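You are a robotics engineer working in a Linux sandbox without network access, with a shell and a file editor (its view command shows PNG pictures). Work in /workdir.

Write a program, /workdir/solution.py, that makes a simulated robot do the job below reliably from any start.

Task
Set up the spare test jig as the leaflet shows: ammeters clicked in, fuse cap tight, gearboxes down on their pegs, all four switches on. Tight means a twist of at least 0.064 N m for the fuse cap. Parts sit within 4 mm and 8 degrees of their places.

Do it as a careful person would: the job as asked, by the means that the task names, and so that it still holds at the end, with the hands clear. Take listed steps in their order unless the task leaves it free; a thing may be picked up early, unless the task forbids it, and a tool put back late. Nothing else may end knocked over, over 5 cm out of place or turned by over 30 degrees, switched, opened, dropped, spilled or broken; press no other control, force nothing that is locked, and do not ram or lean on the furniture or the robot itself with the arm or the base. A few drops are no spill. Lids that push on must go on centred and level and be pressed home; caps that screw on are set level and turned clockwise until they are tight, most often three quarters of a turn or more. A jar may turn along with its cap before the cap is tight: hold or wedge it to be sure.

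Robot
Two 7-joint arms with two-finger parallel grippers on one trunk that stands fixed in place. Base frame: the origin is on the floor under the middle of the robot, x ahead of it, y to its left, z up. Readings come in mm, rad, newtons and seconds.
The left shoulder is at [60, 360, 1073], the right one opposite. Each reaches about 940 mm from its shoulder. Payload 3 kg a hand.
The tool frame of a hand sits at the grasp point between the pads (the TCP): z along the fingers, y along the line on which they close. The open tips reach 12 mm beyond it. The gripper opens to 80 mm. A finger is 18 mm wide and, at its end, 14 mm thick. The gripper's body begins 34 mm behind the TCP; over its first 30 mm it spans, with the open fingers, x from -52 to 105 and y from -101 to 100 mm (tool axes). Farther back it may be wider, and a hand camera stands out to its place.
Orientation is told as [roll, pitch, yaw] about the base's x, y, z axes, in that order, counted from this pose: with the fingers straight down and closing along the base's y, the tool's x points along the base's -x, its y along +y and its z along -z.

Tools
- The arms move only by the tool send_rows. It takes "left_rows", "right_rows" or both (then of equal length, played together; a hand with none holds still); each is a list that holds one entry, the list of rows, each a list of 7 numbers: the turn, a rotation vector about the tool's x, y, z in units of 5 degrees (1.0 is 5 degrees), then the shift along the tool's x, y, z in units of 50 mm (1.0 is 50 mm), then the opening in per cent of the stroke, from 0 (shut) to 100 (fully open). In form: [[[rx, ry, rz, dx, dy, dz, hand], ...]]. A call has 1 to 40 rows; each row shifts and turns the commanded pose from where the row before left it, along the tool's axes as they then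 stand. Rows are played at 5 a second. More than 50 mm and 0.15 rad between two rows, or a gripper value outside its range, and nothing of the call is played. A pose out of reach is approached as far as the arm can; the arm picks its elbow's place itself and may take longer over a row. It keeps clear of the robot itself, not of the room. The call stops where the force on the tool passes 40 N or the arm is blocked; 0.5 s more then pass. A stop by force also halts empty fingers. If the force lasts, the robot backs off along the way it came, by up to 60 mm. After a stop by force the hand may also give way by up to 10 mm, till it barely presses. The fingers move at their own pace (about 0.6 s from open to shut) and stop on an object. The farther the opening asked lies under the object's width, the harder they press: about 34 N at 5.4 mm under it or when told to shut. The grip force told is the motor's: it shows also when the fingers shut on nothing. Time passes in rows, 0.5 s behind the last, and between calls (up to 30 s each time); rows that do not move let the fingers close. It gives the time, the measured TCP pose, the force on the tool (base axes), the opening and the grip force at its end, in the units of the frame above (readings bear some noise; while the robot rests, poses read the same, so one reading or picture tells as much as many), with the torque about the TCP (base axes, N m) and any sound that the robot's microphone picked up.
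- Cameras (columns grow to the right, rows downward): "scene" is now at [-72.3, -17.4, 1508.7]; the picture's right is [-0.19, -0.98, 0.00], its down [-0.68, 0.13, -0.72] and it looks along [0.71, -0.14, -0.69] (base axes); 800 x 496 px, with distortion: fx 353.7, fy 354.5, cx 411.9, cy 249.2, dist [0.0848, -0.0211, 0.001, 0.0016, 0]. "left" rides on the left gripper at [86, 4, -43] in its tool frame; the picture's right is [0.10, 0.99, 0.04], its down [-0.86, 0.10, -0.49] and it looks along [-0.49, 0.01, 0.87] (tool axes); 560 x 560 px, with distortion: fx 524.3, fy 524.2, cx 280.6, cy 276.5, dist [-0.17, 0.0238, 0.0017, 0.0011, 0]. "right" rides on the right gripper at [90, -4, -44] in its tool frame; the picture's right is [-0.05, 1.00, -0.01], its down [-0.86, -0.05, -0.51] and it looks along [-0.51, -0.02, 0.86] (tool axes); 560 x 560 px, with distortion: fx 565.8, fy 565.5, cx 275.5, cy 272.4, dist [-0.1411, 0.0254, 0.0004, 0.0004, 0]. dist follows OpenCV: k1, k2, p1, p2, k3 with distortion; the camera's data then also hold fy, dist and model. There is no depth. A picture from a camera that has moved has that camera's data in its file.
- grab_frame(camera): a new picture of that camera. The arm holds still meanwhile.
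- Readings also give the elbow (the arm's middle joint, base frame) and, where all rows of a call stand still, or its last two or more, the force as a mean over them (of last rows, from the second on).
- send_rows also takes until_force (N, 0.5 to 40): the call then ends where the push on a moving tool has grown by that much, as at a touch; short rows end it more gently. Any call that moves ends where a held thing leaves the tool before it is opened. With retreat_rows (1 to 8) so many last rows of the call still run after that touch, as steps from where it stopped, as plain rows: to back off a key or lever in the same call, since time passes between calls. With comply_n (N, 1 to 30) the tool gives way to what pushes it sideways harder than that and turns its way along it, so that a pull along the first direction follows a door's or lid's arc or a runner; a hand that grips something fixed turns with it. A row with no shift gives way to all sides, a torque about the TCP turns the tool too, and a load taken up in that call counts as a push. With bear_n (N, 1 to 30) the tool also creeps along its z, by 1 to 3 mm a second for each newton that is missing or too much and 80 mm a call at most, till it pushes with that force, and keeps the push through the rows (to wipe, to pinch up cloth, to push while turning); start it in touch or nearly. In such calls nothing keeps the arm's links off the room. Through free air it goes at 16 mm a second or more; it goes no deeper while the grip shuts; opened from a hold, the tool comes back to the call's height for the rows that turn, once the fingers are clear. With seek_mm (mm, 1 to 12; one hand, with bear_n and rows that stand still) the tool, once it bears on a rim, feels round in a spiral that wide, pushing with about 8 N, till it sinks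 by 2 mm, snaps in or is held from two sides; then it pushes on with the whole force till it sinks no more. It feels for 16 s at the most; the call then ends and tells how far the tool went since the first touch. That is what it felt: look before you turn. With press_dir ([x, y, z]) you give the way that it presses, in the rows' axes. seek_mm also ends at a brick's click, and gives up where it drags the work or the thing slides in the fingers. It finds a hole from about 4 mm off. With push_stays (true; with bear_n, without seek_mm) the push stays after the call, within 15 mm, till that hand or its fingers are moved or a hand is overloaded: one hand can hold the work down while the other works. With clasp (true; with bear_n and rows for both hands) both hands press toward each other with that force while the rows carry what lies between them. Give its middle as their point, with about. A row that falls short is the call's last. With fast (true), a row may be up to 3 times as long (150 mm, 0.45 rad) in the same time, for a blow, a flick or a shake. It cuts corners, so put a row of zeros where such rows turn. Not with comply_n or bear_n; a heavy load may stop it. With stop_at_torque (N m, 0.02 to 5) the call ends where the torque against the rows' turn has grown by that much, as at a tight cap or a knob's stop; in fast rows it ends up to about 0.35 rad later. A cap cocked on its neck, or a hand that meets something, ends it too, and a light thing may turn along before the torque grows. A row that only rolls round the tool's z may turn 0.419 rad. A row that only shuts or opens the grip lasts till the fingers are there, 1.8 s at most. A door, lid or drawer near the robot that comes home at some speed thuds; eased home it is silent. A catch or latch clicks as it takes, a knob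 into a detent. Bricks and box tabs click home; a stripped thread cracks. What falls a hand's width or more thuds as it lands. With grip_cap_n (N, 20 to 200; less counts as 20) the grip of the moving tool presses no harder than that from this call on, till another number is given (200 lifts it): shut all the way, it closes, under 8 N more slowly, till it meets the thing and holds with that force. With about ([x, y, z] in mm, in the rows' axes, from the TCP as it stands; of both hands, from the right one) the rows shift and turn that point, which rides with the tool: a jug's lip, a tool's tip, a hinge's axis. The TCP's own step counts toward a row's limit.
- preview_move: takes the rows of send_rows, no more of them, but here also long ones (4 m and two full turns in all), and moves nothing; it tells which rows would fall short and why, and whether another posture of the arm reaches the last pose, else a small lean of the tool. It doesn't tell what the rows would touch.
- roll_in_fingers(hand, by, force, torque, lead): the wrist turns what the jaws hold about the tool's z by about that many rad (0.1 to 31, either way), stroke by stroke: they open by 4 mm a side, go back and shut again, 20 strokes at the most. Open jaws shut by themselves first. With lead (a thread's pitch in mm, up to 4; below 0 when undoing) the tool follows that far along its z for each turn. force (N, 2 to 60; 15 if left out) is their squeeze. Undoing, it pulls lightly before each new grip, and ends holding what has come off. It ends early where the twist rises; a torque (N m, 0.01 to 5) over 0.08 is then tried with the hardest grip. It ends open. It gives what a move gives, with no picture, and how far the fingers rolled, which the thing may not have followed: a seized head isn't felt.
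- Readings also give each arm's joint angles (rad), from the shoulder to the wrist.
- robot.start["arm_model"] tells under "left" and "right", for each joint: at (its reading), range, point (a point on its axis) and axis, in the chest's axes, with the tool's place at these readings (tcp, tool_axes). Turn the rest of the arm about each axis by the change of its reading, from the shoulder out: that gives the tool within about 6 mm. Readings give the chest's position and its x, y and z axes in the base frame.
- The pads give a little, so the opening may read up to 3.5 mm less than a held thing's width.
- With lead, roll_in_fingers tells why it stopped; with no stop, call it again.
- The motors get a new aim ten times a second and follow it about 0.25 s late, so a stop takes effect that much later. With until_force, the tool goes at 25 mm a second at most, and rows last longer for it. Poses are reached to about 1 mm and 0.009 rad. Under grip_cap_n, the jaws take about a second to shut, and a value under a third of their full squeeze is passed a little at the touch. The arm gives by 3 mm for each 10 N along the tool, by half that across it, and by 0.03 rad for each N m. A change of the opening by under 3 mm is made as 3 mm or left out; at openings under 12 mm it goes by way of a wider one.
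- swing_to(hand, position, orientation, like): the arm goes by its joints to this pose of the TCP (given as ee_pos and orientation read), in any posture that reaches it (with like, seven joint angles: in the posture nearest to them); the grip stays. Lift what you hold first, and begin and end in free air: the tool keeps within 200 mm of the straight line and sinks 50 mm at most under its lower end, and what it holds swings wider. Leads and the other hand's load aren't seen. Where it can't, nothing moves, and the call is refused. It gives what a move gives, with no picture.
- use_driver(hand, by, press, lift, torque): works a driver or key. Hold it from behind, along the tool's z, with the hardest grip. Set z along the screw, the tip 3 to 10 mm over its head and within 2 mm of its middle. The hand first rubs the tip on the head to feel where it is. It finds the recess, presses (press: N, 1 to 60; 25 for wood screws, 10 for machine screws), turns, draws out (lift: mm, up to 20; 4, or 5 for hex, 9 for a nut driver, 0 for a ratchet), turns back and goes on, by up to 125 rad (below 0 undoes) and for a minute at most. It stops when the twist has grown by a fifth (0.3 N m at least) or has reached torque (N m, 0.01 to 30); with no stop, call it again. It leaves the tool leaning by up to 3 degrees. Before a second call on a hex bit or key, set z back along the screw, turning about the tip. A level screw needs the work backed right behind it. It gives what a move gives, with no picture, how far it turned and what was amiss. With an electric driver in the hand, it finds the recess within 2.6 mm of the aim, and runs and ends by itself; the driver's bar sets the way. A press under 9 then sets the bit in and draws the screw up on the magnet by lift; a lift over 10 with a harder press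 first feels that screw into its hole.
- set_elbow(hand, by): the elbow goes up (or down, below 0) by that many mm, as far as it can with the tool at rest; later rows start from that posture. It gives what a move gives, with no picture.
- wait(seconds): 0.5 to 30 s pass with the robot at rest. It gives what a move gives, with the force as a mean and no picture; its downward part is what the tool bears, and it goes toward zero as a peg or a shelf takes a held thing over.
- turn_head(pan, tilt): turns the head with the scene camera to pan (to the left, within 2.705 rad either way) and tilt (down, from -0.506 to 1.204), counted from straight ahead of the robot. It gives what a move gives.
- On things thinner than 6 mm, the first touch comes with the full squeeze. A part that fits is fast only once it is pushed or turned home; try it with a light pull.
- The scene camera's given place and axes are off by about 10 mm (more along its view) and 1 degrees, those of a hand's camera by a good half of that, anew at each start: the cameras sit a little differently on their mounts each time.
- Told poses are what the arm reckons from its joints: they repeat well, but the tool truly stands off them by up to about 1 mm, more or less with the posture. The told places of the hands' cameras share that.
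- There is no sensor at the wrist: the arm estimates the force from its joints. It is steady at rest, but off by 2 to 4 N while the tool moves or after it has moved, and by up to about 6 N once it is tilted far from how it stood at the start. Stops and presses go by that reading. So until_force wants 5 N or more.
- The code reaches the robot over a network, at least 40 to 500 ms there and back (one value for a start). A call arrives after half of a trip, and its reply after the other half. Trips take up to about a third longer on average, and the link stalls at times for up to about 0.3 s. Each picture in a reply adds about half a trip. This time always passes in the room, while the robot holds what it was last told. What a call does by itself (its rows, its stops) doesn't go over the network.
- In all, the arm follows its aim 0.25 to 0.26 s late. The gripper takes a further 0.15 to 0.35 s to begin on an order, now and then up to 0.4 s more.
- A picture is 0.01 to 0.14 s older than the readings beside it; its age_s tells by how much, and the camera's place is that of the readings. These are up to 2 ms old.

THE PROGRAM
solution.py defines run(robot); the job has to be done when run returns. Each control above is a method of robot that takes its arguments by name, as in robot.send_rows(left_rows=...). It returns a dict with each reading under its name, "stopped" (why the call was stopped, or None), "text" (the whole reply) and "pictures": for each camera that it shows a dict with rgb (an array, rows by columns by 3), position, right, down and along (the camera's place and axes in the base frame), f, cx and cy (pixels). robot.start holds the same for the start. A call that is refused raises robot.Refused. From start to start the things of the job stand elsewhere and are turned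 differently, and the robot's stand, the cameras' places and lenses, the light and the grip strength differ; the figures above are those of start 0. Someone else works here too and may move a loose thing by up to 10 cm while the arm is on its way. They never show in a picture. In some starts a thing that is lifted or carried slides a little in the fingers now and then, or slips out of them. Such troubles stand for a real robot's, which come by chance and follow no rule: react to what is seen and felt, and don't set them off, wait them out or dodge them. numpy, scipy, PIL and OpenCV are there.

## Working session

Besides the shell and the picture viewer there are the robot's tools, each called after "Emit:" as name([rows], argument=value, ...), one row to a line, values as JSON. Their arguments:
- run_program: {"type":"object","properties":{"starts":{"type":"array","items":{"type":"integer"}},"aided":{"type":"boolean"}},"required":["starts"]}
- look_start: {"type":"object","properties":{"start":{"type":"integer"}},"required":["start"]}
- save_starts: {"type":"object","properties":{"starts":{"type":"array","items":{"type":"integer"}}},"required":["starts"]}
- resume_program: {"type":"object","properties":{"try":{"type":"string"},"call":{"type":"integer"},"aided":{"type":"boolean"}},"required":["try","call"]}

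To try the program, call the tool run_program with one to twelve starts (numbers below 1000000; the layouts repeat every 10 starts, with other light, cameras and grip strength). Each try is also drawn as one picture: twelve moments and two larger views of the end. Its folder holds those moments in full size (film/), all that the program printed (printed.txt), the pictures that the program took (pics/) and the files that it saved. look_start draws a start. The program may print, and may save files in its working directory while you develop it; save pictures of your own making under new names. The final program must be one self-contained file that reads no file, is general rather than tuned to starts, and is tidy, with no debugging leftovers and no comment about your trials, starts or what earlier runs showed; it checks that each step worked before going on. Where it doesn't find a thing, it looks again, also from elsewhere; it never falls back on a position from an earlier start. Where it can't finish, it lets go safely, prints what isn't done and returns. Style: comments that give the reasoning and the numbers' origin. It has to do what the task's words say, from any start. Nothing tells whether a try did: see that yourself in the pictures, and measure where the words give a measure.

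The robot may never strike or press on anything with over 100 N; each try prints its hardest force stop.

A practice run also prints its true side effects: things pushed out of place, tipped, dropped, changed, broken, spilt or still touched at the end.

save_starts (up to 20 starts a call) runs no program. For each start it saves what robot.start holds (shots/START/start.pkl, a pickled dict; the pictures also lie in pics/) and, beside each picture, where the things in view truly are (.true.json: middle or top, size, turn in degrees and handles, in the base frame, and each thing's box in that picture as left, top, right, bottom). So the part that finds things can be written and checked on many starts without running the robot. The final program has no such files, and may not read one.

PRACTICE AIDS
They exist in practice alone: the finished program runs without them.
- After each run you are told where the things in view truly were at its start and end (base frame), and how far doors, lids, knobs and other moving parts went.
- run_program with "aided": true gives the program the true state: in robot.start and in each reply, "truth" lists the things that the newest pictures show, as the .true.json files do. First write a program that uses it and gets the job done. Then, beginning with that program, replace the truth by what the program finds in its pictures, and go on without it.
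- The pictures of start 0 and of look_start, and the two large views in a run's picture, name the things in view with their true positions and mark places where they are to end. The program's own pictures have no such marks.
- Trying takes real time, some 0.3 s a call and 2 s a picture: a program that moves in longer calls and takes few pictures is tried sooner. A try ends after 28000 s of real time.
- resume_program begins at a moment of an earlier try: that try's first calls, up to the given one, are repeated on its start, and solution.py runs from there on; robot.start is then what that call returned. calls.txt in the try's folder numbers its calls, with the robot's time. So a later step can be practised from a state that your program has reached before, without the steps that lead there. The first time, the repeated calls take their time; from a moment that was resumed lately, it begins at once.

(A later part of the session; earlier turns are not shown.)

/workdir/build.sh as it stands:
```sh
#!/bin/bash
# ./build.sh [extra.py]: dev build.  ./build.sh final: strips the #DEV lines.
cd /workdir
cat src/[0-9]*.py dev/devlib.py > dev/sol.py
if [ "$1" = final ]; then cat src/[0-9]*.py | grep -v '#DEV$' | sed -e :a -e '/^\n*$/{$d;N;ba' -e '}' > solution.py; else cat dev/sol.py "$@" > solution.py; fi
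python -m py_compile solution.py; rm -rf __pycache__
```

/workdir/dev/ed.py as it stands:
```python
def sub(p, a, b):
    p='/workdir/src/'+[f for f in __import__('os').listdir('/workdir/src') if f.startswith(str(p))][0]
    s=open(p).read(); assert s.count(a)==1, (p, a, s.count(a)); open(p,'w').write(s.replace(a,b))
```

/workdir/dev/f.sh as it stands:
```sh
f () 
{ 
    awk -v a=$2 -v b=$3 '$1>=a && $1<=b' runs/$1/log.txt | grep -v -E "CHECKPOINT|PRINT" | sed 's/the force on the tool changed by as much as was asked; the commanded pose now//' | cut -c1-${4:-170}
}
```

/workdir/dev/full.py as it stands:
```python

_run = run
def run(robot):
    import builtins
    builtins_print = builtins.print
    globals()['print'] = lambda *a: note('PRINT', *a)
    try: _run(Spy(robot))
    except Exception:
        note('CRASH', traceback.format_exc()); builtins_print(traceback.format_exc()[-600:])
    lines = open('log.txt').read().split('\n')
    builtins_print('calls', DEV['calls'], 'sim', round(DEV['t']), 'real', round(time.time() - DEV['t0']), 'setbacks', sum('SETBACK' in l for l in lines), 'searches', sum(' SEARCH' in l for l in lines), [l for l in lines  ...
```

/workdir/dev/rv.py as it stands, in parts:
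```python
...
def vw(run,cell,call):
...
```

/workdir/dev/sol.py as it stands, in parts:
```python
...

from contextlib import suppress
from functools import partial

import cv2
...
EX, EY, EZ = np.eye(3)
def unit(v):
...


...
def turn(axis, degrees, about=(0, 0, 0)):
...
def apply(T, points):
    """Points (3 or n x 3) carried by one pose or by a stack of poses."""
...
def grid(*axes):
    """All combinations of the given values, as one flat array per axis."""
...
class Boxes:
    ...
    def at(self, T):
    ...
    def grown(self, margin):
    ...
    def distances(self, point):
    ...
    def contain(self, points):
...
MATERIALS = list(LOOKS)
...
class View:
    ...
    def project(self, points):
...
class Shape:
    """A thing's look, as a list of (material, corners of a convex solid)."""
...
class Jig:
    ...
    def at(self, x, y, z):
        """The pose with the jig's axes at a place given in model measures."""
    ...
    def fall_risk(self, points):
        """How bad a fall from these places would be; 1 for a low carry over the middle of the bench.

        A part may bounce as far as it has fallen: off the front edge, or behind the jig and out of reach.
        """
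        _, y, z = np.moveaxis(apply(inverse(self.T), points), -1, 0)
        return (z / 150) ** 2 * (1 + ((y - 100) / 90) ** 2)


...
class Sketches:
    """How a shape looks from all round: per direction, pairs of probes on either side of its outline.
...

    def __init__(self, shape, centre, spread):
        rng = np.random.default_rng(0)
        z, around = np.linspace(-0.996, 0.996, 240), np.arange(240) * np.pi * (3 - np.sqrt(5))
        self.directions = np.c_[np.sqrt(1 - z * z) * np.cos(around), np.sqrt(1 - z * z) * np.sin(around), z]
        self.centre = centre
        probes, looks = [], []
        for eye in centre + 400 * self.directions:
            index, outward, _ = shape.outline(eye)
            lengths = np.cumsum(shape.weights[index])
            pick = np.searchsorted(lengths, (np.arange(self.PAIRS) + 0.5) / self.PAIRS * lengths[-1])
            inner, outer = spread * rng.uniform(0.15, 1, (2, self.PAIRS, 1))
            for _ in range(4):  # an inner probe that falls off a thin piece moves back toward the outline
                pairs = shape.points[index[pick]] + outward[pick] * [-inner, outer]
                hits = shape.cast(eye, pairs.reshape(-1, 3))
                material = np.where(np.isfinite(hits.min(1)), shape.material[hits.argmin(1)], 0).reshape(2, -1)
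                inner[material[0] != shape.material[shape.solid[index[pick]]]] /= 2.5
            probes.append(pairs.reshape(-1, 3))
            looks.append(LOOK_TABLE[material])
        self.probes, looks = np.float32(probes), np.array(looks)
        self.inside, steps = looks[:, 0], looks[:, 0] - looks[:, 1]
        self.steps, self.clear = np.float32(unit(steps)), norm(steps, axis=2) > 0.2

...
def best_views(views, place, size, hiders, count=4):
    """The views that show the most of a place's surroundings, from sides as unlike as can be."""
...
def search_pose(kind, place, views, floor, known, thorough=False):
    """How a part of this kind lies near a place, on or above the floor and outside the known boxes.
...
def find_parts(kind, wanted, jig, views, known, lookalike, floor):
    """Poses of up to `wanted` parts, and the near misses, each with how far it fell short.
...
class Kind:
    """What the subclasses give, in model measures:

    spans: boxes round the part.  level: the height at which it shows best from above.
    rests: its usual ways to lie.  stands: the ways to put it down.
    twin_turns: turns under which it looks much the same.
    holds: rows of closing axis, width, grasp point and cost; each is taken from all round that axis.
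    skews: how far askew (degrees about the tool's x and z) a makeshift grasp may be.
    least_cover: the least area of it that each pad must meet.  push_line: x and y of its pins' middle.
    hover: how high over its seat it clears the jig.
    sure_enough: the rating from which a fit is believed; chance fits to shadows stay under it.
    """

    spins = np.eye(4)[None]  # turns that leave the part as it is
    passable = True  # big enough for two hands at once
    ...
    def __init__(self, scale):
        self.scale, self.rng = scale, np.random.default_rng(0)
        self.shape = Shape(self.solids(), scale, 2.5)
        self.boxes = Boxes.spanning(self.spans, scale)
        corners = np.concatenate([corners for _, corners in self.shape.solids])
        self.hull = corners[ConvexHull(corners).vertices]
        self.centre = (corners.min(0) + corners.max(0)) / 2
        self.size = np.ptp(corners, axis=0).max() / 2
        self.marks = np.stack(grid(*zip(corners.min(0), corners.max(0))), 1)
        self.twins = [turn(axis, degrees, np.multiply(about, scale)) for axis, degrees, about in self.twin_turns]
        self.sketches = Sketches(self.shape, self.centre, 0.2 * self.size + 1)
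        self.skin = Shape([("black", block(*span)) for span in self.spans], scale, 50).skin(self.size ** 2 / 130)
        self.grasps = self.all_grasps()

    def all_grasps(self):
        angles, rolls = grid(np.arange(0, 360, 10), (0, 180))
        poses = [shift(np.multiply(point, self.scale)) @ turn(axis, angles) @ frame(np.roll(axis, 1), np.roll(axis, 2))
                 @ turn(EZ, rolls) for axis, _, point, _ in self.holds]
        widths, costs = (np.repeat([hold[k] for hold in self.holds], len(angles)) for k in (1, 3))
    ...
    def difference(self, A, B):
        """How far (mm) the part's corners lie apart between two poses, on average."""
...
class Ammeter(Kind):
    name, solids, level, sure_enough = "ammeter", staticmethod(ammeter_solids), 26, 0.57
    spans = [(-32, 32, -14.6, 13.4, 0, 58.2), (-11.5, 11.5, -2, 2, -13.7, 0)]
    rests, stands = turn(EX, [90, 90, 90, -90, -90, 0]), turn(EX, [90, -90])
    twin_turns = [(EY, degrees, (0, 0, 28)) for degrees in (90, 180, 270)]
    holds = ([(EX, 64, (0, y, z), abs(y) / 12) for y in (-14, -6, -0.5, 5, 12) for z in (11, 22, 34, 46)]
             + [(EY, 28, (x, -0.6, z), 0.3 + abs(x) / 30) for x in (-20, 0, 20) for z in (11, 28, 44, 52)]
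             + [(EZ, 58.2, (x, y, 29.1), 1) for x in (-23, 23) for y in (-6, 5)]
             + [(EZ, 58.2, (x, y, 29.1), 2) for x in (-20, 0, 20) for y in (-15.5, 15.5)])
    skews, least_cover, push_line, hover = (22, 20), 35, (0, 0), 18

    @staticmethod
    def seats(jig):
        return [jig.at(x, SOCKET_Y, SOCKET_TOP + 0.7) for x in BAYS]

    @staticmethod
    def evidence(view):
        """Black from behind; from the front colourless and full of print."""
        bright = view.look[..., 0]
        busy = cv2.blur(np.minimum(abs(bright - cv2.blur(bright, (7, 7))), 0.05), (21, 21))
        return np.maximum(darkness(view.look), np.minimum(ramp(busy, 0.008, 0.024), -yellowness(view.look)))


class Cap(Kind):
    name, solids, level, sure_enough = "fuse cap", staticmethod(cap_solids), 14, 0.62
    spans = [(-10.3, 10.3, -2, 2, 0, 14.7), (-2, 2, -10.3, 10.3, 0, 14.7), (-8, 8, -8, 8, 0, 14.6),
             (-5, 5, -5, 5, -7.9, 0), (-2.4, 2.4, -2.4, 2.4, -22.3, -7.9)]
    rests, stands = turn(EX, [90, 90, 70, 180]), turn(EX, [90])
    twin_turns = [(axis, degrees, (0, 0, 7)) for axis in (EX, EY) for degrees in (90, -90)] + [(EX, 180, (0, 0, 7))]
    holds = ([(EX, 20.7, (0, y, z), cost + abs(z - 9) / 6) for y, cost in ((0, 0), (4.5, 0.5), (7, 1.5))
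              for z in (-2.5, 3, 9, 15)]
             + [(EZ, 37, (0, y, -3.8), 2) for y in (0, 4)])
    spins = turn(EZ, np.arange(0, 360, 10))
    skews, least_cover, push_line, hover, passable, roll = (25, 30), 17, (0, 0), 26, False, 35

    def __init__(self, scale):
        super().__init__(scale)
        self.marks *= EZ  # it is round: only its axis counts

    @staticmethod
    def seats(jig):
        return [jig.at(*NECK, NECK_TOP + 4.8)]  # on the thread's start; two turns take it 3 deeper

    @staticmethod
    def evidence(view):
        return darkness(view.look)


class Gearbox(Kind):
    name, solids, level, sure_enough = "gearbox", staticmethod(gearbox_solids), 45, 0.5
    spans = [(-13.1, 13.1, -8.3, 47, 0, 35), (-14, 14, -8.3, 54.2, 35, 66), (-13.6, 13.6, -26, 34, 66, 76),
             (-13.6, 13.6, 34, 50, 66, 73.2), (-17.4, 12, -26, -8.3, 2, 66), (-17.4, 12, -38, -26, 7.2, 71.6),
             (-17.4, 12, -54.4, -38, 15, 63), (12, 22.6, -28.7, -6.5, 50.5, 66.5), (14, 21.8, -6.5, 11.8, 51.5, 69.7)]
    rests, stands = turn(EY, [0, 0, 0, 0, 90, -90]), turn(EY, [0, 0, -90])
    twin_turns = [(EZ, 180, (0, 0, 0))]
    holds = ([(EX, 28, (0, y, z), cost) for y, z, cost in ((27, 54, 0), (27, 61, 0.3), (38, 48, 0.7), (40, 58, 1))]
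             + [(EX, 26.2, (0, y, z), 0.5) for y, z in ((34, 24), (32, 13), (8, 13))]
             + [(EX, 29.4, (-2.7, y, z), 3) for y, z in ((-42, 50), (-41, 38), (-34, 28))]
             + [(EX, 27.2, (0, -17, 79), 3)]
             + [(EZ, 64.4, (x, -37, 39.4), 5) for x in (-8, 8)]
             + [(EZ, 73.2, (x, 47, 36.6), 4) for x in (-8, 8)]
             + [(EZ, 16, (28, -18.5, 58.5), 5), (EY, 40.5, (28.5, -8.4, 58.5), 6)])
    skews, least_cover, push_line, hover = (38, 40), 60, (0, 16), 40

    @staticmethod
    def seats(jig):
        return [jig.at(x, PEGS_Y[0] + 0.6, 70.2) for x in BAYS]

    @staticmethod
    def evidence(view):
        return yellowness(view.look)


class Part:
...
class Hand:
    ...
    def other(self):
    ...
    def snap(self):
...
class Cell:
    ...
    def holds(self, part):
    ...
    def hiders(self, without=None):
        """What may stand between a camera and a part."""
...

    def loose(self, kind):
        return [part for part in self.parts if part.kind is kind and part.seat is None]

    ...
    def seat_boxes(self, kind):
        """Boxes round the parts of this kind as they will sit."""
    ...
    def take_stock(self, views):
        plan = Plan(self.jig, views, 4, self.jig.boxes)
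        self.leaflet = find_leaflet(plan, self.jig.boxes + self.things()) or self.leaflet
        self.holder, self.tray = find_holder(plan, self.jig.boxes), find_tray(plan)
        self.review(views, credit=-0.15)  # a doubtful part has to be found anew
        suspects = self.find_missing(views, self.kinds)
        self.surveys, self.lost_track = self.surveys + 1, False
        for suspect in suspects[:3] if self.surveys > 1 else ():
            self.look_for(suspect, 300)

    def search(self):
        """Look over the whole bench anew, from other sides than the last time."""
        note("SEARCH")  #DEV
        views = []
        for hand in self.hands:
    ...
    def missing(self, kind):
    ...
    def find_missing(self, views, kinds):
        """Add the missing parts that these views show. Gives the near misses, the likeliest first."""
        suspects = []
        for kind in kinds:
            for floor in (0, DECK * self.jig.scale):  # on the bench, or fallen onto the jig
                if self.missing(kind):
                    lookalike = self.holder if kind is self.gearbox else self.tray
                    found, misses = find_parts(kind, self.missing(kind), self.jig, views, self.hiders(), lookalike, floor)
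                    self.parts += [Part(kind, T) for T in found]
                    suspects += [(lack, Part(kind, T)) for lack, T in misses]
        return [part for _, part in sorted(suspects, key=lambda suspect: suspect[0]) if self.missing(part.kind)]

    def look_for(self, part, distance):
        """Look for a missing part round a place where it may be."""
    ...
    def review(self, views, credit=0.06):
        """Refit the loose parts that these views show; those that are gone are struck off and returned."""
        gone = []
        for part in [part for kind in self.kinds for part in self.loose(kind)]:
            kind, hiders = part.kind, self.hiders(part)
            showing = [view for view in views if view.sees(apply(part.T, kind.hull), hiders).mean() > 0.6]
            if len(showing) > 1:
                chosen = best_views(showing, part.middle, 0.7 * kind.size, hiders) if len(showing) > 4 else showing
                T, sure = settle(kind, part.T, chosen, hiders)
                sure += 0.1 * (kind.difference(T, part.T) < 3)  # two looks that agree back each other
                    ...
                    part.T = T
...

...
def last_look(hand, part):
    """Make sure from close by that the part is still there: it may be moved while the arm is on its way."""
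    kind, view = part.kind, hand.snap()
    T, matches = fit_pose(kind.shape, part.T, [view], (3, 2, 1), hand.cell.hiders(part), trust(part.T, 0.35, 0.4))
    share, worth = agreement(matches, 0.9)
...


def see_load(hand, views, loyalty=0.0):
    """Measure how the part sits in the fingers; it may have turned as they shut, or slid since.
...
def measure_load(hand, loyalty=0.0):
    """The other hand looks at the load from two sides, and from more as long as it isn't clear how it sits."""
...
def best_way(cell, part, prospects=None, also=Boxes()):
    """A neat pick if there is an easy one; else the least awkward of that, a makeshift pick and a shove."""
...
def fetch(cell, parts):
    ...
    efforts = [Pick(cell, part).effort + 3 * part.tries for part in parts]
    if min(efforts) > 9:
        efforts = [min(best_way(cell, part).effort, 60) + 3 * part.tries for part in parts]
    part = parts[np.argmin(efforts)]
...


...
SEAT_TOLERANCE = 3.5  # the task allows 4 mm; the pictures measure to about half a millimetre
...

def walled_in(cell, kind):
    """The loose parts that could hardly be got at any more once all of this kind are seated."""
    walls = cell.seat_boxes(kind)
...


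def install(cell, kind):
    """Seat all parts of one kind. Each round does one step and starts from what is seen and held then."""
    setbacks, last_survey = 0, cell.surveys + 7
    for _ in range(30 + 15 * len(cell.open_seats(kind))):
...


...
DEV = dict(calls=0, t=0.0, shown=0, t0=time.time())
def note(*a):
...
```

```bash
cd /workdir && for s in 2; do echo "== $s"; grep -E "PICK|SHOVE|SETBACK|SEARCH|PUT DOWN| SEAT |TESTDROP" runs/035_start$s/log.txt | sed -E 's/\[\[.*//' | cut -c1-80 | awk '{$2=""; print}' | uniq -f1 | head -100; done
```

```text
== 2
49  SETBACK no way to get at the ammeter
61  SEARCH
107  SETBACK no way to get at the ammeter
119  SEARCH
165  SETBACK no way to get at the ammeter
169  PICK ammeter [404. -41. 13.] right 7.1 2.1
188  SEAT ammeter 1 left [ 0.5 -0.05 -0.87]
189  TESTDROP ammeter [263. 94. 194.]
193  SETBACK the ammeter slipped out of the fingers
193  SEARCH
240  SETBACK no way to get at the ammeter
252  SEARCH
298  SETBACK no way to get at the ammeter
310  SEARCH
356  SETBACK no way to get at the ammeter
360  PICK ammeter [259. 115. 48.] right 7.6 2.7
369  TESTDROP ammeter [255. 128. 143.]
373  SETBACK the ammeter slipped out of the fingers
373  SEARCH
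419  PICK ammeter [260. 90. 18.] right 19.5 14.6
437  SEAT ammeter 1 left [ 0.5 -0.05 -0.87]
463  PICK ammeter [345. 82. 23.] right 7.4 2.5
471  SETBACK the ammeter slipped out of the fingers
471  SEARCH
517  PICK ammeter [348. 71. 33.] right 7.0 2.1
536  SEAT ammeter 0 left [ 0.34 -0.03 -0.94]
561  PICK ammeter [272. 174. 21.] right 8.3 3.1
585  SEAT ammeter 2 left [ 0.34 -0.03 -0.94]
613  PICK ammeter [497. 218. 17.] right 8.6 2.9
634  SEAT ammeter 3 left [ 0.5 -0.05 -0.87]
664  PICK fuse cap [245. -35. 10.] right 28.6 13.2
674  PUT DOWN [535.74 103.37 10.66] [-0.77 0.64 0. ] 17.0 [41.92 32.69 50.
675  TESTDROP fuse cap [248. -75. 116.]
679  SETBACK the fuse cap slipped out of the fingers
679  SEARCH
902  SETBACK no way to get at the fuse cap
914  SEARCH
960  SETBACK no way to get at the fuse cap
972  SEARCH
1018  SETBACK no way to get at the fuse cap
1030  SEARCH
1076  SETBACK no way to get at the fuse cap
1088  SEARCH
```

```bash
cd /workdir/dev && cat > t_tray.py <<'E'
from rv import *
import sol, time
sol.note = lambda *a: None
run='035_start0'
for a,b in [(442,484),(484,526),(526,568)]:
    cell = at(run, a); kind = cell.ammeter
    g=[int(l.split()[0]) for l in open(f'/workdir/runs/{run}/calls.txt') if 'grab_frame' in l]
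    views = [vw(run, cell, c) for c in g if a < c <= b]
    known = cell.hiders(); m=np.array([799,129,756.])
    chosen = best_views(views, m, 0.7*kind.size, known)
    t=time.time(); out=[]
    for off in (0,10,15,20,25,30):
        place = m + off*unit(np.r_[np.random.normal(size=2), 0])
        T2, s2 = search_pose(kind, place, chosen, cell.jig.bench, known)
        out.append('%.2f/%.0f'%(s2, norm(apply(T2,kind.centre)-m)))
    print('   ', out, round(time.time()-t))
ims=[]
for v in chosen:
    u=v.project(m).astype(int); im=cv2.copyMakeBorder(v.rgb,150,150,150,150,0)[u[1]:u[1]+300,u[0]:u[0]+300]; ims.append(im[::-1,::-1])
cv2.imwrite('/workdir/pics/m.png',np.hstack(ims)[:,:,::-1])
E
python t_tray.py
```

```text
    ['0.34/36', '0.39/29', '0.37/34', '0.41/9', '0.35/35', '0.42/7'] 8
    ['0.52/3', '0.37/24', '0.36/24', '0.37/19', '0.29/29', '0.33/15'] 4
    ['0.33/29', '0.31/36', '0.35/14', '0.34/41', '0.35/19', '0.30/28'] 3
```

View /workdir/pics/m.png

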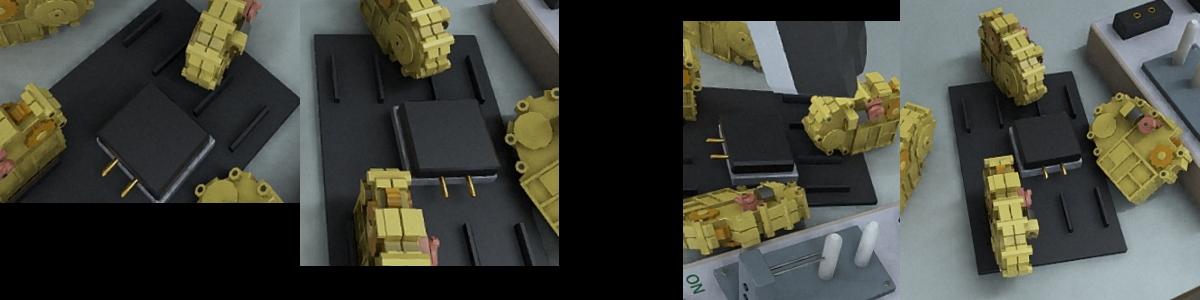

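```bash
cd /workdir && sed -n 110,260p src/30_vision.py
```

```text
class Shape:
    """A thing's look, as a list of (material, corners of a convex solid)."""

    def __init__(self, solids, scale, spacing):
        planes, edges, surface, self.first_plane = [], [], [], []
        self.solids = [(material, corners * scale) for material, corners in solids]
        self.material = np.array([MATERIALS.index(material) for material, _ in solids])
        count = 0
        for number, (_, corners) in enumerate(self.solids):
            hull = ConvexHull(corners)
            _, first, face = np.unique(hull.equations.round(4) + 0.0, axis=0, return_index=True, return_inverse=True)
            face = face.ravel() + count
            self.first_plane.append(count)
            planes.append(hull.equations[first])
            count += len(first)
            i, k = np.nonzero(face[:, None] < face[hull.neighbors])
            edges.append(np.c_[corners[hull.simplices[i, (k + 1) % 3]], corners[hull.simplices[i, (k + 2) % 3]],
                               face[i], face[hull.neighbors[i, k]], np.full(len(i), number)])
            surface.append(np.c_[corners[hull.simplices].reshape(-1, 9), face, np.full(len(face), number)])
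        self.planes, self.triangles, edges = np.concatenate(planes), np.concatenate(surface), np.concatenate(edges)
        # Points along every edge, each standing for a piece of its length.
        along = edges[:, 3:6] - edges[:, :3]
        pieces = np.ceil(norm(along, axis=1) / spacing).astype(int)
        which = np.repeat(np.arange(len(edges)), pieces)
        share = (np.arange(len(which)) - (np.cumsum(pieces) - pieces)[which] + 0.5) / pieces[which]
        self.points = edges[which, :3] + share[:, None] * along[which]
        self.directions = unit(along[which])
        self.weights = norm(along[which], axis=1) / pieces[which] / spacing
        self.faces, self.solid = edges[which, 6:8].astype(int), edges[which, 8].astype(int)

    def cast(self, eye, points):
        """For rays from the eye through the points: where each enters each solid (1 = at the point)."""
        slope = np.float32(points - eye) @ np.float32(self.planes[:, :3].T)
        reach = np.float32(-(self.planes[:, :3] @ eye + self.planes[:, 3])) / (slope + np.float32(1e-9))
        enter = np.maximum.reduceat(np.where(slope < 0, reach, 0), self.first_plane, 1)
        leave = np.minimum.reduceat(np.where(slope < 0, np.inf, reach), self.first_plane, 1)
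        return np.where(enter < leave, enter, np.inf)

    def outline(self, eye):
        """The edge points at which, seen from the eye, one material ends and another begins.

        Gives their numbers, their outward directions and the step in look from outside to inside.
        """
        facing = (self.planes[:, :3] @ eye + self.planes[:, 3] > 0)[self.faces]
        index = np.nonzero(facing[:, 0] != facing[:, 1])[0]
        rays = self.points[index] - eye
        outward = unit(np.cross(rays, self.directions[index]))
        outward *= np.sign((outward * self.planes[self.faces[index], :3].sum(1)).sum(1))[:, None]
        hits = self.cast(eye, self.points[index] + 0.4 * outward)
        hits[np.arange(len(index)), self.solid[index]] = np.inf
        nearest = hits.min(1)
        inside = self.material[self.solid[index]]
        behind = np.where(np.isfinite(nearest), self.material[hits.argmin(1)], 0)
        keep = ((nearest - 1) * norm(rays, axis=1) > -1.5) & (inside != behind)
        return index[keep], outward[keep], (LOOK_TABLE[inside] - LOOK_TABLE[behind])[keep]

    def skin(self, area):
        """Points spread over the outer surface, about one to each `area`: place, normal, material."""
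        corners = self.triangles[:, :9].reshape(-1, 3, 3)
        sizes = norm(np.cross(corners[:, 1] - corners[:, 0], corners[:, 2] - corners[:, 0]), axis=1) / 2
        which = np.searchsorted(np.cumsum(sizes), np.arange(area / 2, sizes.sum(), area))
        points = (np.random.default_rng(0).dirichlet([1, 1, 1], len(which))[:, :, None] * corners[which]).sum(1)
        face, solid = self.triangles[which, 9:].astype(int).T
        normals = self.planes[face, :3]
        heights = (points + 0.05 * normals) @ self.planes[:, :3].T + self.planes[:, 3]
        free = np.maximum.reduceat(heights, self.first_plane, 1).min(1) > 0
        return points[free], normals[free], self.material[solid[free]]


class Edges:
    """A shape's outline at pose T, matched to the edges that a view shows within `reach` mm of it."""

    def __init__(self, shape, T, view, reach, hiders=Boxes()):
        self.view = view
        eye = apply(inverse(T), view.eye)
        index, outward, step = shape.outline(eye)
        seen = view.sees(apply(T, shape.points[index]), hiders)
        self.index, outward, step = index[seen], outward[seen], step[seen]
        self.points = shape.points[self.index]
        uv = view.project(apply(T, self.points))
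        self.normals = unit(view.project(apply(T, self.points + 0.5 * outward)) - uv)
        self.mm_per_px = norm(self.points - eye, axis=1) / view.focal[0]
        limits = np.maximum(reach / self.mm_per_px, 2.5)
        widest = int(min(limits.max(initial=3), 45)) + 2
        offsets = np.arange(-widest, widest + 1)
        line = uv[:, None] + offsets[:, None] * self.normals[:, None]
        sideways = 1.5 * self.normals[:, None, ::-1] * [1, -1]
        profile = sum(sample(view.look, line + k * sideways, np.nan) for k in (-1, 0, 1)) / 3
        fall = np.nan_to_num(profile[:, :-2] - profile[:, 2:]) / 2
        # Where the two sides differ clearly, only a step the right way round counts.
        clear = norm(step, axis=1) > 0.2
        strength = np.where(clear[:, None], (fall * unit(step)[:, None]).sum(2), norm(fall, axis=2))
        middle, offsets = strength[:, 1:-1], offsets[2:-2]
        peak = (middle >= strength[:, :-2]) & (middle > strength[:, 2:]) & (abs(offsets) <= limits[:, None])
        merit = np.where(peak, np.sqrt(np.clip(middle, 0, 0.15)) * np.exp(-0.6 * (offsets / limits[:, None]) ** 2), 0)
        best, rows = merit.argmax(1), np.arange(len(uv))
        before, top, after = (strength[rows, best + k] for k in range(3))
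        self.offsets = offsets[best] + np.clip(0.5 * (after - before) / (2 * top - before - after + 1e-9), -0.5, 0.5)
        self.found = uv + self.offsets[:, None] * self.normals
        self.sure = np.where(merit[rows, best] > 0, np.clip((top - 0.012) / 0.025, 0, 1), 0)
        self.worth = shape.weights[self.index] * np.where(clear, 1, 0.4)

    def misses(self, uv):
        """How far (mm) projected outline points lie from their edges."""
        return ((uv - self.found) * self.normals).sum(1) * self.mm_per_px


def agreement(matches, tolerance):
    """The share of the expected outline that lies on a real edge, and that outline's size."""
    worth = sum(m.worth.sum() for m in matches)
    hit = sum((m.worth * m.sure * (abs(m.offsets) < np.maximum(tolerance / m.mm_per_px, 1.2))).sum() for m in matches)
    return hit / max(worth, 1e-6), worth


def trust(T, mm, degrees):
    """A prior for fit_pose: the pose is believed to about so many mm and degrees."""
    return T, np.diag(np.repeat([mm, np.radians(degrees)], 3) ** -2.0)


def fit_pose(shape, T, views, reaches, hiders=Boxes(), prior=None):
    """Pull a pose onto the edges in the views, in rounds of shrinking reach (mm).

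    prior is (pose, 6 x 6 weights on the step away from it). Gives the pose and the last matches.
    """
    matches = []
    for reach in reaches:
        matches = [Edges(shape, T, view, reach, hiders) for view in views]
        for _ in range(3):
            normal, pull = np.diag([0.05] * 3 + [30.0] * 3), np.zeros(6)
            for m in matches:
                to_camera = inverse(m.view.pose) @ T
                q = apply(to_camera, m.points)
                misses = m.misses(m.view.project(apply(T, m.points)))
                n = m.normals * m.view.focal / q[:, 2:] * m.mm_per_px[:, None]
                slope = np.c_[n, -(n * q[:, :2]).sum(1) / q[:, 2]] @ to_camera[:3, :3]
                J = np.c_[slope, np.cross(m.points, slope)]
                weight = m.worth * m.sure / (1 + (misses / (0.3 * reach)) ** 2)
                normal += J.T @ (J * weight[:, None])
                pull -= J.T @ (weight * misses)
            if prior:
                away = inverse(prior[0]) @ T
                normal += prior[1]
                pull -= prior[1] @ np.r_[away[:3, 3], rotation_vector(away)]
            T = nudged(T, np.linalg.solve(normal, pull))
    return T, matches
```

```bash
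cd /workdir/dev && cat > e5.py <<'E'
from ed import sub
sub(0, "from contextlib import suppress\n", "from contextlib import suppress\nfrom copy import copy\n")
sub(30, '''    """A thing's look, as a list of (material, corners of a convex solid)."""

    def __init__(self, solids, scale, spacing):
''', '''    """A thing's look, as a list of (material, corners of a convex solid), against a backdrop."""

    def __init__(self, solids, scale, spacing, backdrop="bench"):
''')
sub(30, '''        count = 0
''', '''        self.backdrop = MATERIALS.index(backdrop)
        count = 0
''')
sub(30, "self.material[hits.argmin(1)], 0)", "self.material[hits.argmin(1)], self.backdrop)")
sub(46, "shape.material[hits.argmin(1)], 0).reshape(2, -1)", "shape.material[hits.argmin(1)], shape.backdrop).reshape(2, -1)")
s = open('/workdir/src/46_finding.py').read().rstrip('\n') + '''


def comb(kind, board, views, floor, known):
    """A list with the part's pose on a board of its own colour, where no patch gives it away; or an empty one."""
    xs, ys = (np.linspace(-half, half, int(2.5 * half / kind.size) + 1) for half in board.halves[0, :2] - kind.size / 3)
    best = (None, kind.sure_enough)
    for place in apply(board.poses[0], np.stack(grid(xs, ys, [kind.level]), 1)):
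        chosen = best_views(views, place, 0.7 * kind.size, known)
        if len(chosen) > 1:
            best = max(best, search_pose(kind, place, chosen, floor, known), key=lambda fit: fit[1])
            note("  comb", place, best[1])  #DEV
    return [] if best[0] is None else [best[0]]

'''
open('/workdir/src/46_finding.py', 'w').write(s)
sub(47, '''        self.grasps = self.all_grasps()

''', '''        self.grasps = self.all_grasps()
        self.camouflaged = copy(self)  # the same kind as it looks on the board of its own colour
        self.camouflaged.shape = Shape(self.solids(), scale, 2.5, self.lookalike)
        self.camouflaged.sketches = Sketches(self.camouflaged.shape, self.centre, 0.2 * self.size + 1)

''')
sub(47, '''    twin_turns: turns under which it looks much the same.
''', '''    twin_turns: turns under which it looks much the same.  lookalike: the board's material that hides it best.
''')
sub(47, '''    rests, stands = turn(EX, [90, 90, 90, -90, -90, 0]), turn(EX, [90, -90])
''', '''    rests, stands, lookalike = turn(EX, [90, 90, 90, -90, -90, 0]), turn(EX, [90, -90]), "black"
''')
sub(47, '''    rests, stands = turn(EX, [90, 90, 70, 180]), turn(EX, [90])
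''', '''    rests, stands, lookalike = turn(EX, [90, 90, 70, 180]), turn(EX, [90]), "black"
''')
sub(47, '''    rests, stands = turn(EY, [0, 0, 0, 0, 90, -90]), turn(EY, [0, 0, -90])
''', '''    rests, stands, lookalike = turn(EY, [0, 0, 0, 0, 90, -90]), turn(EY, [0, 0, -90]), "wood"
''')
sub(60, '''            self.look_for(suspect, 300)
''', '''            self.look_for(suspect, 300)
        for kind in (self.gearbox, self.ammeter) if self.surveys > 1 else ():
            if self.missing(kind) and len(self.lookalike(kind).halves):
                found = comb(kind.camouflaged, self.lookalike(kind), views, self.jig.bench, self.hiders())
                self.parts += [Part(kind, T) for T in found]
''')
sub(60, '''                    lookalike = self.holder if kind is self.gearbox else self.tray
                    found, misses = find_parts(kind, self.missing(kind), self.jig, views, self.hiders(), lookalike, floor)
''', '''                    found, misses = find_parts(kind, self.missing(kind), self.jig, views, self.hiders(),
                                               self.lookalike(kind), floor)
''')
sub(60, '''    def loose(self, kind):
''', '''    def lookalike(self, kind):
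        return self.holder if kind.lookalike == "wood" else self.tray

    def as_seen(self, part):
        """The part's kind, as it looks against what the part lies on."""
        hidden = self.lookalike(part.kind).grown([-10, -10, 100]).contain(part.middle)
        return part.kind.camouflaged if hidden else part.kind

    def loose(self, kind):
''')
sub(60, "            kind, hiders = part.kind, self.hiders(part)\n", "            kind, hiders = self.as_seen(part), self.hiders(part)\n")
sub(70, "    kind, view = part.kind, hand.snap()\n", "    kind, view = hand.cell.as_seen(part), hand.snap()\n")
sub(45, "        return (z / 150) ** 2 * (1 + ((y - 100) / 90) ** 2)\n", "        return (z / 150) ** 2 * (1 + ((y - 100) / 90) ** 2) + np.exp(np.minimum(-y / 30, 4))\n")
s = open('/workdir/src/80_seating.py').read()
a, b = s.index('def walled_in('), s.index('def install(')
s = s[:a] + '''def walled_in(cell, kind, cleared):
    """The loose parts that could hardly be got at any more once all of this kind are seated.

    `cleared` keeps the places at which parts have been found to be in no such danger.
    """
    walls, urgent = cell.seat_boxes(kind), []
    for part in [part for other in cell.kinds for part in cell.loose(other) if not cell.holds(part)]:
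        if walls.distances(part.middle).min() < 150 and norm(part.middle - cleared.get(part, 0)) > 5:
            later = best_way(cell, part, also=walls).effort
            now = best_way(cell, part).effort if later > 12 else later
            if later >= now + 5 and part.tries < (9 if np.isfinite(now) else 2):
                urgent.append(part)
            elif np.isfinite(now):
                cleared[part] = part.middle
    return urgent


''' + s[b:]
open('/workdir/src/80_seating.py', 'w').write(s)
sub(80, "walled_in(cell, kind)\n", "walled_in(cell, kind, cleared)\n")
sub(80, "setbacks, last_survey = 0, cell.surveys + 7", "setbacks, last_survey, cleared = 0, cell.surveys + 7, {}")
sub(70, "    if min(efforts) > 9:\n", "    if min(efforts) > 9 and len(parts) > 1:\n")
E
python e5.py; cd ..; ./build.sh dev/full.py; cd dev; cat > t_tray.py <<'E'
from rv import *
import sol, time
sol.note = lambda *a: None
run='035_start0'
for a,b in [(0,45),(442,484),(484,526),(526,568)][int(sys.argv[1])::2]:
    cell = at(run, max(a,45)); kind = cell.ammeter.camouflaged
    g=[int(l.split()[0]) for l in open(f'/workdir/runs/{run}/calls.txt') if 'grab_frame' in l][1:]
    views = [vw(run, cell, c) for c in g if a < c <= b]
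    known = cell.hiders(); m=np.array([799,129,756.])
    chosen = best_views(views, m, 0.7*kind.size, known)
    t=time.time(); out=[]
    for off in (0,10,15,20,25,30):
        place = m + off*unit(np.r_[np.random.normal(size=2), 0])
        T2, s2 = search_pose(kind, place, chosen, cell.jig.bench, known)
        out.append('%.2f/%.0f'%(s2, norm(apply(T2,kind.centre)-m)))
    print(a, out, round(time.time()-t)); t=time.time()
    print('  comb', [apply(T,kind.centre) for T in comb(kind, cell.tray, views, cell.jig.bench, known)], round(time.time()-t)); t=time.time()
    print('  comb gb', comb(cell.gearbox.camouflaged, cell.holder, views, cell.jig.bench, known), round(time.time()-t))
E
(python t_tray.py 0 > /tmp/a.txt 2>&1 & python t_tray.py 1 > /tmp/b.txt 2>&1; wait); cat /tmp/a.txt /tmp/b.txt
```

```text
Traceback (most recent call last):
  File "/workdir/dev/t_tray.py", line 6, in <module>
    cell = at(run, max(a,45)); kind = cell.ammeter.camouflaged
  File "/workdir/dev/rv.py", line 6, in at
    r=R(); r.start={}; return restore(r,run,max(c for c in cps if c<=call),live=False)
                              ~~~~~~~^^^^^^^^^^^^^^^^^^^^^^^^^^^^^^^^^^^^^^^^^^^^^^^^^
  File "/workdir/dev/sol.py", line 2700, in restore
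    cell.kinds = cell.gearbox, cell.ammeter, cell.cap = [k(cell.jig.scale) for k in (Gearbox, Ammeter, Cap)]
                                                         ~^^^^^^^^^^^^^^^^
  File "/workdir/dev/sol.py", line 1240, in __init__
    super().__init__(scale)
    ~~~~~~~~~~~~~~~~^^^^^^^
  File "/workdir/dev/sol.py", line 1116, in __init__
    self.camouflaged.sketches = Sketches(self.camouflaged.shape, self.centre, 0.2 * self.size + 1)
                                ~~~~~~~~^^^^^^^^^^^^^^^^^^^^^^^^^^^^^^^^^^^^^^^^^^^^^^^^^^^^^^^^^^
  File "/workdir/dev/sol.py", line 917, in __init__
    pick = np.searchsorted(lengths, (np.arange(self.PAIRS) + 0.5) / self.PAIRS * lengths[-1])
                                                                                 ~~~~~~~^^^^
IndexError: index -1 is out of bounds for axis 0 with size 0
Traceback (most recent call last):
  File "/workdir/dev/t_tray.py", line 6, in <module>
    cell = at(run, max(a,45)); kind = cell.ammeter.camouflaged
  File "/workdir/dev/rv.py", line 6, in at
    r=R(); r.start={}; return restore(r,run,max(c for c in cps if c<=call),live=False)
                              ~~~~~~~^^^^^^^^^^^^^^^^^^^^^^^^^^^^^^^^^^^^^^^^^^^^^^^^^
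  File "/workdir/dev/sol.py", line 2700, in restore
    cell.kinds = cell.gearbox, cell.ammeter, cell.cap = [k(cell.jig.scale) for k in (Gearbox, Ammeter, Cap)]
                                                         ~^^^^^^^^^^^^^^^^
  File "/workdir/dev/sol.py", line 1240, in __init__
    super().__init__(scale)
    ~~~~~~~~~~~~~~~~^^^^^^^
  File "/workdir/dev/sol.py", line 1116, in __init__
    self.camouflaged.sketches = Sketches(self.camouflaged.shape, self.centre, 0.2 * self.size + 1)
                                ~~~~~~~~^^^^^^^^^^^^^^^^^^^^^^^^^^^^^^^^^^^^^^^^^^^^^^^^^^^^^^^^^^
  File "/workdir/dev/sol.py", line 917, in __init__
    pick = np.searchsorted(lengths, (np.arange(self.PAIRS) + 0.5) / self.PAIRS * lengths[-1])
                                                                                 ~~~~~~~^^^^
IndexError: index -1 is out of bounds for axis 0 with size 0
```

```bash
cd /workdir/dev && cat > e6.py <<'E'
from ed import sub
sub(0, "from functools import partial", "from functools import cached_property, partial")
sub(47, '''        self.camouflaged = copy(self)  # the same kind as it looks on the board of its own colour
        self.camouflaged.shape = Shape(self.solids(), scale, 2.5, self.lookalike)
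        self.camouflaged.sketches = Sketches(self.camouflaged.shape, self.centre, 0.2 * self.size + 1)

''', '''
    @cached_property
    def camouflaged(self):
        """The same kind as it looks on the board of its own colour."""
        kind = copy(self)
        kind.shape = Shape(self.solids(), self.scale, 2.5, self.lookalike)
        kind.sketches = Sketches(kind.shape, self.centre, self.size)
        return kind

''')
sub(47, "Sketches(self.shape, self.centre, 0.2 * self.size + 1)", "Sketches(self.shape, self.centre, self.size)")
sub(46, "def __init__(self, shape, centre, spread):", "def __init__(self, shape, centre, size):")
sub(46, "inner, outer = spread * rng", "inner, outer = (0.2 * size + 1) * rng")
sub(60, "        hidden = self.lookalike", "        hidden = part.kind is not self.cap and self.lookalike")
E
python e6.py; cd ..; ./build.sh dev/full.py; cd dev; (python t_tray.py 0 > /tmp/a.txt 2>&1 & python t_tray.py 1 > /tmp/b.txt 2>&1; wait); tail -n 8 /tmp/a.txt /tmp/b.txt
```

```text
==> /tmp/a.txt <==
0 ['0.15/20', '0.17/27', '0.17/29', '0.12/27', '0.15/44', '0.17/19'] 6
  comb [] 45
  comb gb [] 26
484 ['0.79/2', '0.79/2', '0.79/2', '0.79/2', '0.40/26', '0.79/2'] 17
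  comb [array([801.08, 129.  , 756.64])] 60
  comb gb [] 18

==> /tmp/b.txt <==
442 ['0.79/2', '0.78/2', '0.79/2', '0.78/2', '0.79/2', '0.36/16'] 19
  comb [array([801.17, 128.92, 755.22])] 58
  comb gb [] 15
526 ['0.80/3', '0.80/3', '0.81/3', '0.80/3', '0.80/3', '0.80/3'] 7
  comb [array([801.48, 129.02, 754.92])] 50
  comb gb [] 20
```

```bash
cd /workdir && grep -E "seed fuse" runs/035_start2/log.txt | awk '$NF>0.55' | head; grep "review fuse" runs/035_start2/log.txt | tail -3; for r in 034_start6; do grep -E "seed fuse" runs/$r/log.txt | awk '$NF>0.5' | head -8; done; grep -E "PICK|SHOVE|SETBACK|SEARCH|PUT DOWN| SEAT |TESTDROP" runs/035_start7/log.txt | sed -E 's/\[\[.*//' | cut -c1-70 | awk '{$2=""; print}' | grep -v SEARCH | head -60
```

```text
45 60s   seed fuse cap [256. -32.] 1.154 0.910
721 1599s   seed fuse cap [-324. 300.] 0.414 0.574
721 1599s   seed fuse cap [236. 12.] 0.431 0.608
783 1721s   seed fuse cap [156. 44.] 0.514 0.574
837 1821s   seed fuse cap [ 60. 240.] 0.421 0.562
897 1944s   seed fuse cap [-148. 236.] 0.794 0.598
513 1144s   review fuse cap [245. -36. 10.] 0.992 0.504
517 1163s   review fuse cap [245. -35. 10.] 0.897 0.612
664 1504s   review fuse cap [245. -35. 10.] 0.805 0.479
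45 72s   seed fuse cap [388. 260.] 1.328 0.882
603 1264s   seed fuse cap [248. 72.] 1.336 0.896
665 1382s   seed fuse cap [148. 212.] 0.663 0.560
665 1382s   seed fuse cap [-156. 208.] 0.570 0.613
707 1459s   seed fuse cap [-192. 0.] 0.530 0.515
707 1459s   seed fuse cap [-124. 208.] 0.700 0.684
718 1502s   seed fuse cap [-244. 136.] 0.485 0.535
718 1502s   seed fuse cap [-36. 40.] 0.723 0.570
49  PICK ammeter [497. 71. 17.] right 8.8 2.4
70  SEAT ammeter 0 left [-0.02 -0.17 -0.99]
72  TESTDROP ammeter [-42. 173. 162.]
76  SETBACK the ammeter slipped out of the fingers
123  PICK ammeter [480. 191. 19.] right 7.8 2.8
126  SETBACK the ammeter isn't where it was
130  PICK ammeter [300. 245. 18.] right 8.5 3.4
140  TESTDROP ammeter [ 48. 93. 187.]
144  SETBACK the ammeter slipped out of the fingers
190  PICK ammeter [ 11. 181. 73.] right 9.0 3.9
208  SEAT ammeter 0 left [ 0.34 -0.04 -0.94]
234  PICK ammeter [247. 124. 17.] right 13.1 5.9
268  SEAT ammeter 3 right [ 0.34 -0.03 -0.94]
298  PICK ammeter [535. 210. 13.] right 8.8 3.2
319  SEAT ammeter 1 left [ 0.5 -0.05 -0.87]
345  SETBACK the ammeter didn't go into its seat
345  SEAT ammeter 1 left [ 0.5 -0.05 -0.87]
367  SETBACK the ammeter didn't go into its seat
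367  SEAT ammeter 1 left [ 0.52 -0.09 -0.85]
439  PICK ammeter [-90. 123. 75.] right 15.0 10.9
472  SEAT ammeter 2 right [ 0.17 -0.02 -0.99]
498  PICK fuse cap [340. 377. 10.] right 18.4 15.8
505  SEAT fuse cap 0 right [-0.41 0.61 -0.68]
618  PICK gearbox [-256. -21. 39.] left 4.5 1.648
626  SEAT gearbox 0 left [ 0.17 -0.02 -0.99]
651  PICK gearbox [-488. 119. 39.] left 5.5 2.5
658  SEAT gearbox 1 left [ 0.17 -0.01 -0.98]
660  TESTDROP gearbox [-140. 103. 222.]
664  SETBACK the gearbox slipped out of the fingers
729  PICK gearbox [-408. 309. 45.] left 14.1 4.9
758  SETBACK the arm fell short of a pose
772  SEAT gearbox 1 left [ 0.17 -0.02 -0.98]
799  SHOVE gearbox [-149. 268. 39.] left 24.0 [-36.61 82.22 0. ]
868  PICK gearbox [-153. 264. 39.] left 22.9 12.8
895  TESTDROP gearbox [-230. 100. 209.]
899  SETBACK the gearbox slipped out of the fingers
946  PICK gearbox [-555. 108. 20.] left 13.2 7.4
966  SEAT gearbox 3 right [-0.34 0.03 -0.94]
969  TESTDROP gearbox [ 38. 104. 204.]
973  SETBACK the gearbox slipped out of the fingers
1019  PICK gearbox [ 32. 166. 83.] right 10.0 3.1
1041  SEAT gearbox 2 left [ 0.34 -0.03 -0.94]
1066  SHOVE gearbox [-97. 99. 85.] left 25.2 [-29.96 1.57 -0. ] F
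1079  PICK gearbox [-95. 74. 86.] left 22.1 16.4
1104  SEAT gearbox 3 right [-0.17 0.02 -0.99]
```

```bash
cd /workdir && . dev/f.sh; f 035_start7 319 395 | grep -v "seed\|CHECKP\|PRINT\|review" | cut -c1-170 | head -60; echo; f 035_start7 750 760 | cut -c1-200; echo;  f 035_start7 799 825 | grep -v "seed\|CHECKP\|PRINT" | cut -c1-200; grep -h "seed fuse" runs/03[1-5]_*/log.txt | awk '$1<50 {print $NF}' | sort -n | tr '\n' ' '
```

```text
319 776s options [4.19 7.19] 12.1
319 776s SEAT ammeter 1 left [ 0.5 -0.05 -0.87]
320 789s REFUSED swing_to it found no way there; nothing moved
330 805s   load 2 0.736 2.4
335 811s     > send_rows ['until_force'] stopped in row 5 (left hand):  li 
335 811s   lowered [ 0.21 0.01 13.22] [-0.5 0.8 -0.2]
336 816s     > send_rows ['bear_n' 'seek_mm' 'press_dir'] stopped in row 2 (left hand): it sank and bears again, or is held from two sides; the commanded pose is now th t
337 818s     > send_rows ['until_force'] stopped in row 3 (left hand):  li 
337 818s   lowered [-1.59 -0.57 1.02] [-2. 0.4 3.9]
339 818s   load 1 0.455 0.992
339 818s     searched 0.533 0.646 14.1
339 818s     searched 0.533 0.495 14.1
344 824s   load 2 0.545 4.5
344 824s     searched 0.564 0.443 3.9
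344 824s     searched 0.564 0.457 3.9
344 824s   in [ -0.57 -0.52 -13.89] 14.0
345 830s SETBACK the ammeter didn't go into its seat
345 830s options [ 7.69 10.6 ] 12.1
345 830s SEAT ammeter 1 left [ 0.5 -0.05 -0.87]
352 846s   load 2 0.381 2.7
352 846s     searched 0.659 0.631 15.6
357 854s     > send_rows ['until_force'] stopped in row 5 (left hand):  li 
357 854s   lowered [ 0.53 0.4 13.77] [-1.6 -0.5 0.7]
358 859s     > send_rows ['bear_n' 'seek_mm' 'press_dir'] stopped in row 2 (left hand): it sank and bears again, or is held from two sides; the commanded pose is now th t
359 860s     > send_rows ['until_force'] stopped in row 3 (left hand):  li 
359 860s   lowered [-0.3 -0.81 1.47] [ 0.2 -0.3 1.4]
361 860s   load 1 0.502 2.6
361 860s     searched 0.508 0.583 18.0
361 860s     searched 0.508 0.528 18.0
366 869s   load 2 0.565 4.8
366 869s     searched 0.565 0.395 4.8
366 869s     searched 0.565 0.503 4.8
366 869s   in [ -1.74 -1.57 -18.85] 19.0
367 875s SETBACK the ammeter didn't go into its seat
367 875s options [11.57 13.77] 12.1
367 875s SEAT ammeter 1 left [ 0.52 -0.09 -0.85]
374 893s   load 2 0.345 2.5
374 893s     searched 0.677 0.600 19.7
377 899s     > send_rows ['until_force'] stopped in row 5 (left hand):  li 
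377 899s   lowered [ 0.44 -0.09 13.08] [-0.4 1.2 0.2]
378 904s     > send_rows ['bear_n' 'seek_mm' 'press_dir'] stopped in row 2 (left hand): it sank and bears again, or is held from two sides; the commanded pose is now th t
379 905s     > send_rows ['until_force'] stopped in row 3 (left hand):  li 
379 905s   lowered [-1.59 -0.77 0.68] [-0.9 1.1 3.6]
381 905s   load 1 0.413 1.261
381 905s     searched 0.492 0.581 68.0
381 905s     searched 0.492 0.501 68.0
386 912s   load 2 0.709 2.2
386 912s   in [-0.39 -0.38 1.22] 2.2
387 915s     > send_rows ['until_force'] stopped in row 10 (left hand):  l heard: snap
387 915s   pressed 18 840.5 [ 5.5 -6.9 -0.4]
391 918s   SEATED ammeter 1 2 0.652 [-0.5 -2.55 -0.47] 2.3
391 918s SEARCH 

752 1728s   shut 26.4 26.4 34.6 [ 0.3 1.9 -1. ]
754 1731s options [inf inf inf] 8.6
754 1731s   meeting [-165.56 88.27 220.77] 10.4
754 1731s HANDOVER to left [[-1. -0. -0. ] [ 0. 0.17 -0.98] [ 0. 27.17 61.38]] 28.2
758 1769s SETBACK the arm fell short of a pose
758 1769s options [inf inf inf] 8.6
758 1769s   meeting [-150.09 104.28 238.4 ] 9.9
758 1769s HANDOVER to left [[-1. -0. -0. ] [ 0. 0.17 -0.98] [ 0. 27.17 61.38]] 28.2

799 1920s SHOVE gearbox [-149. 268. 39.] left 24.0 [-36.61 82.22 0. ] True 80.0 [ 0.26 -0.32 -0.91]
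803 1955s   last look 0.669 76.6 0.150
805 1959s   reach None [-0.68 -0.2 -0.19] 0.270 [-0.1 -0.3 1.1]
809 1963s     > send_rows ['until_force'] stopped in row 6 (left hand):  li 
810 1967s   lift [0. 0. 0.] [ 0. 0. 65.] [-15.29 -15.29 -15.29 -15.29 -15.29 -13.13 -3.39 6.36 10. 10. 10. 10. ] -64.8
815 2006s   review gearbox [-228. 222. 39.] -0.067 15.5
815 2006s     searched 0.153 125.4
821 2015s SEARCH 
0 0 0.333 0.343 0.349 0.380 0.382 0.388 0.415 0.429 0.454 0.456 0.469 0.481 0.489 0.519 0.524 0.542 0.546 0.562 0.569 0.574 0.604 0.608 0.681 0.764 0.774 0.826 0.831 0.837 0.840 0.856 0.856 0.882 0.888 0.889 0.897 0.906 0.909 0.910 0.916 0.917 0.923 0.929 0.935 
```

```bash
cd /workdir/dev && cat > e7.py <<'E'
from ed import sub
sub(46, "np.clip(overlap - 4, 0, 20) / 50", "np.clip(overlap - 4, 0, 20) / min(1.4 * kind.size, 50)")
sub(47, "staticmethod(cap_solids), 14, 0.62", "staticmethod(cap_solids), 14, 0.64")
sub(80, '''    # With its stem in the neck, the black cap between black fingers fits many a wrong pose as well.
    loyalty = 0.25 if kind is hand.cell.cap else 0.0
    if not see_load(hand, [hand.other.snap()], loyalty) or kind.difference(part.T, seat) > SEAT_TOLERANCE:
        with suppress(Setback):
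            measure_load(hand, loyalty)
''', '''    # But a part in its seat shows less of itself, and fits many a wrong pose nearly as well.
    if not see_load(hand, [hand.other.snap()], 0.22) or kind.difference(part.T, seat) > SEAT_TOLERANCE:
        with suppress(Setback):
            measure_load(hand, 0.22)
''')
E
python e7.py; cd ..; ./build.sh dev/full.py
```

```text
(no output)
```

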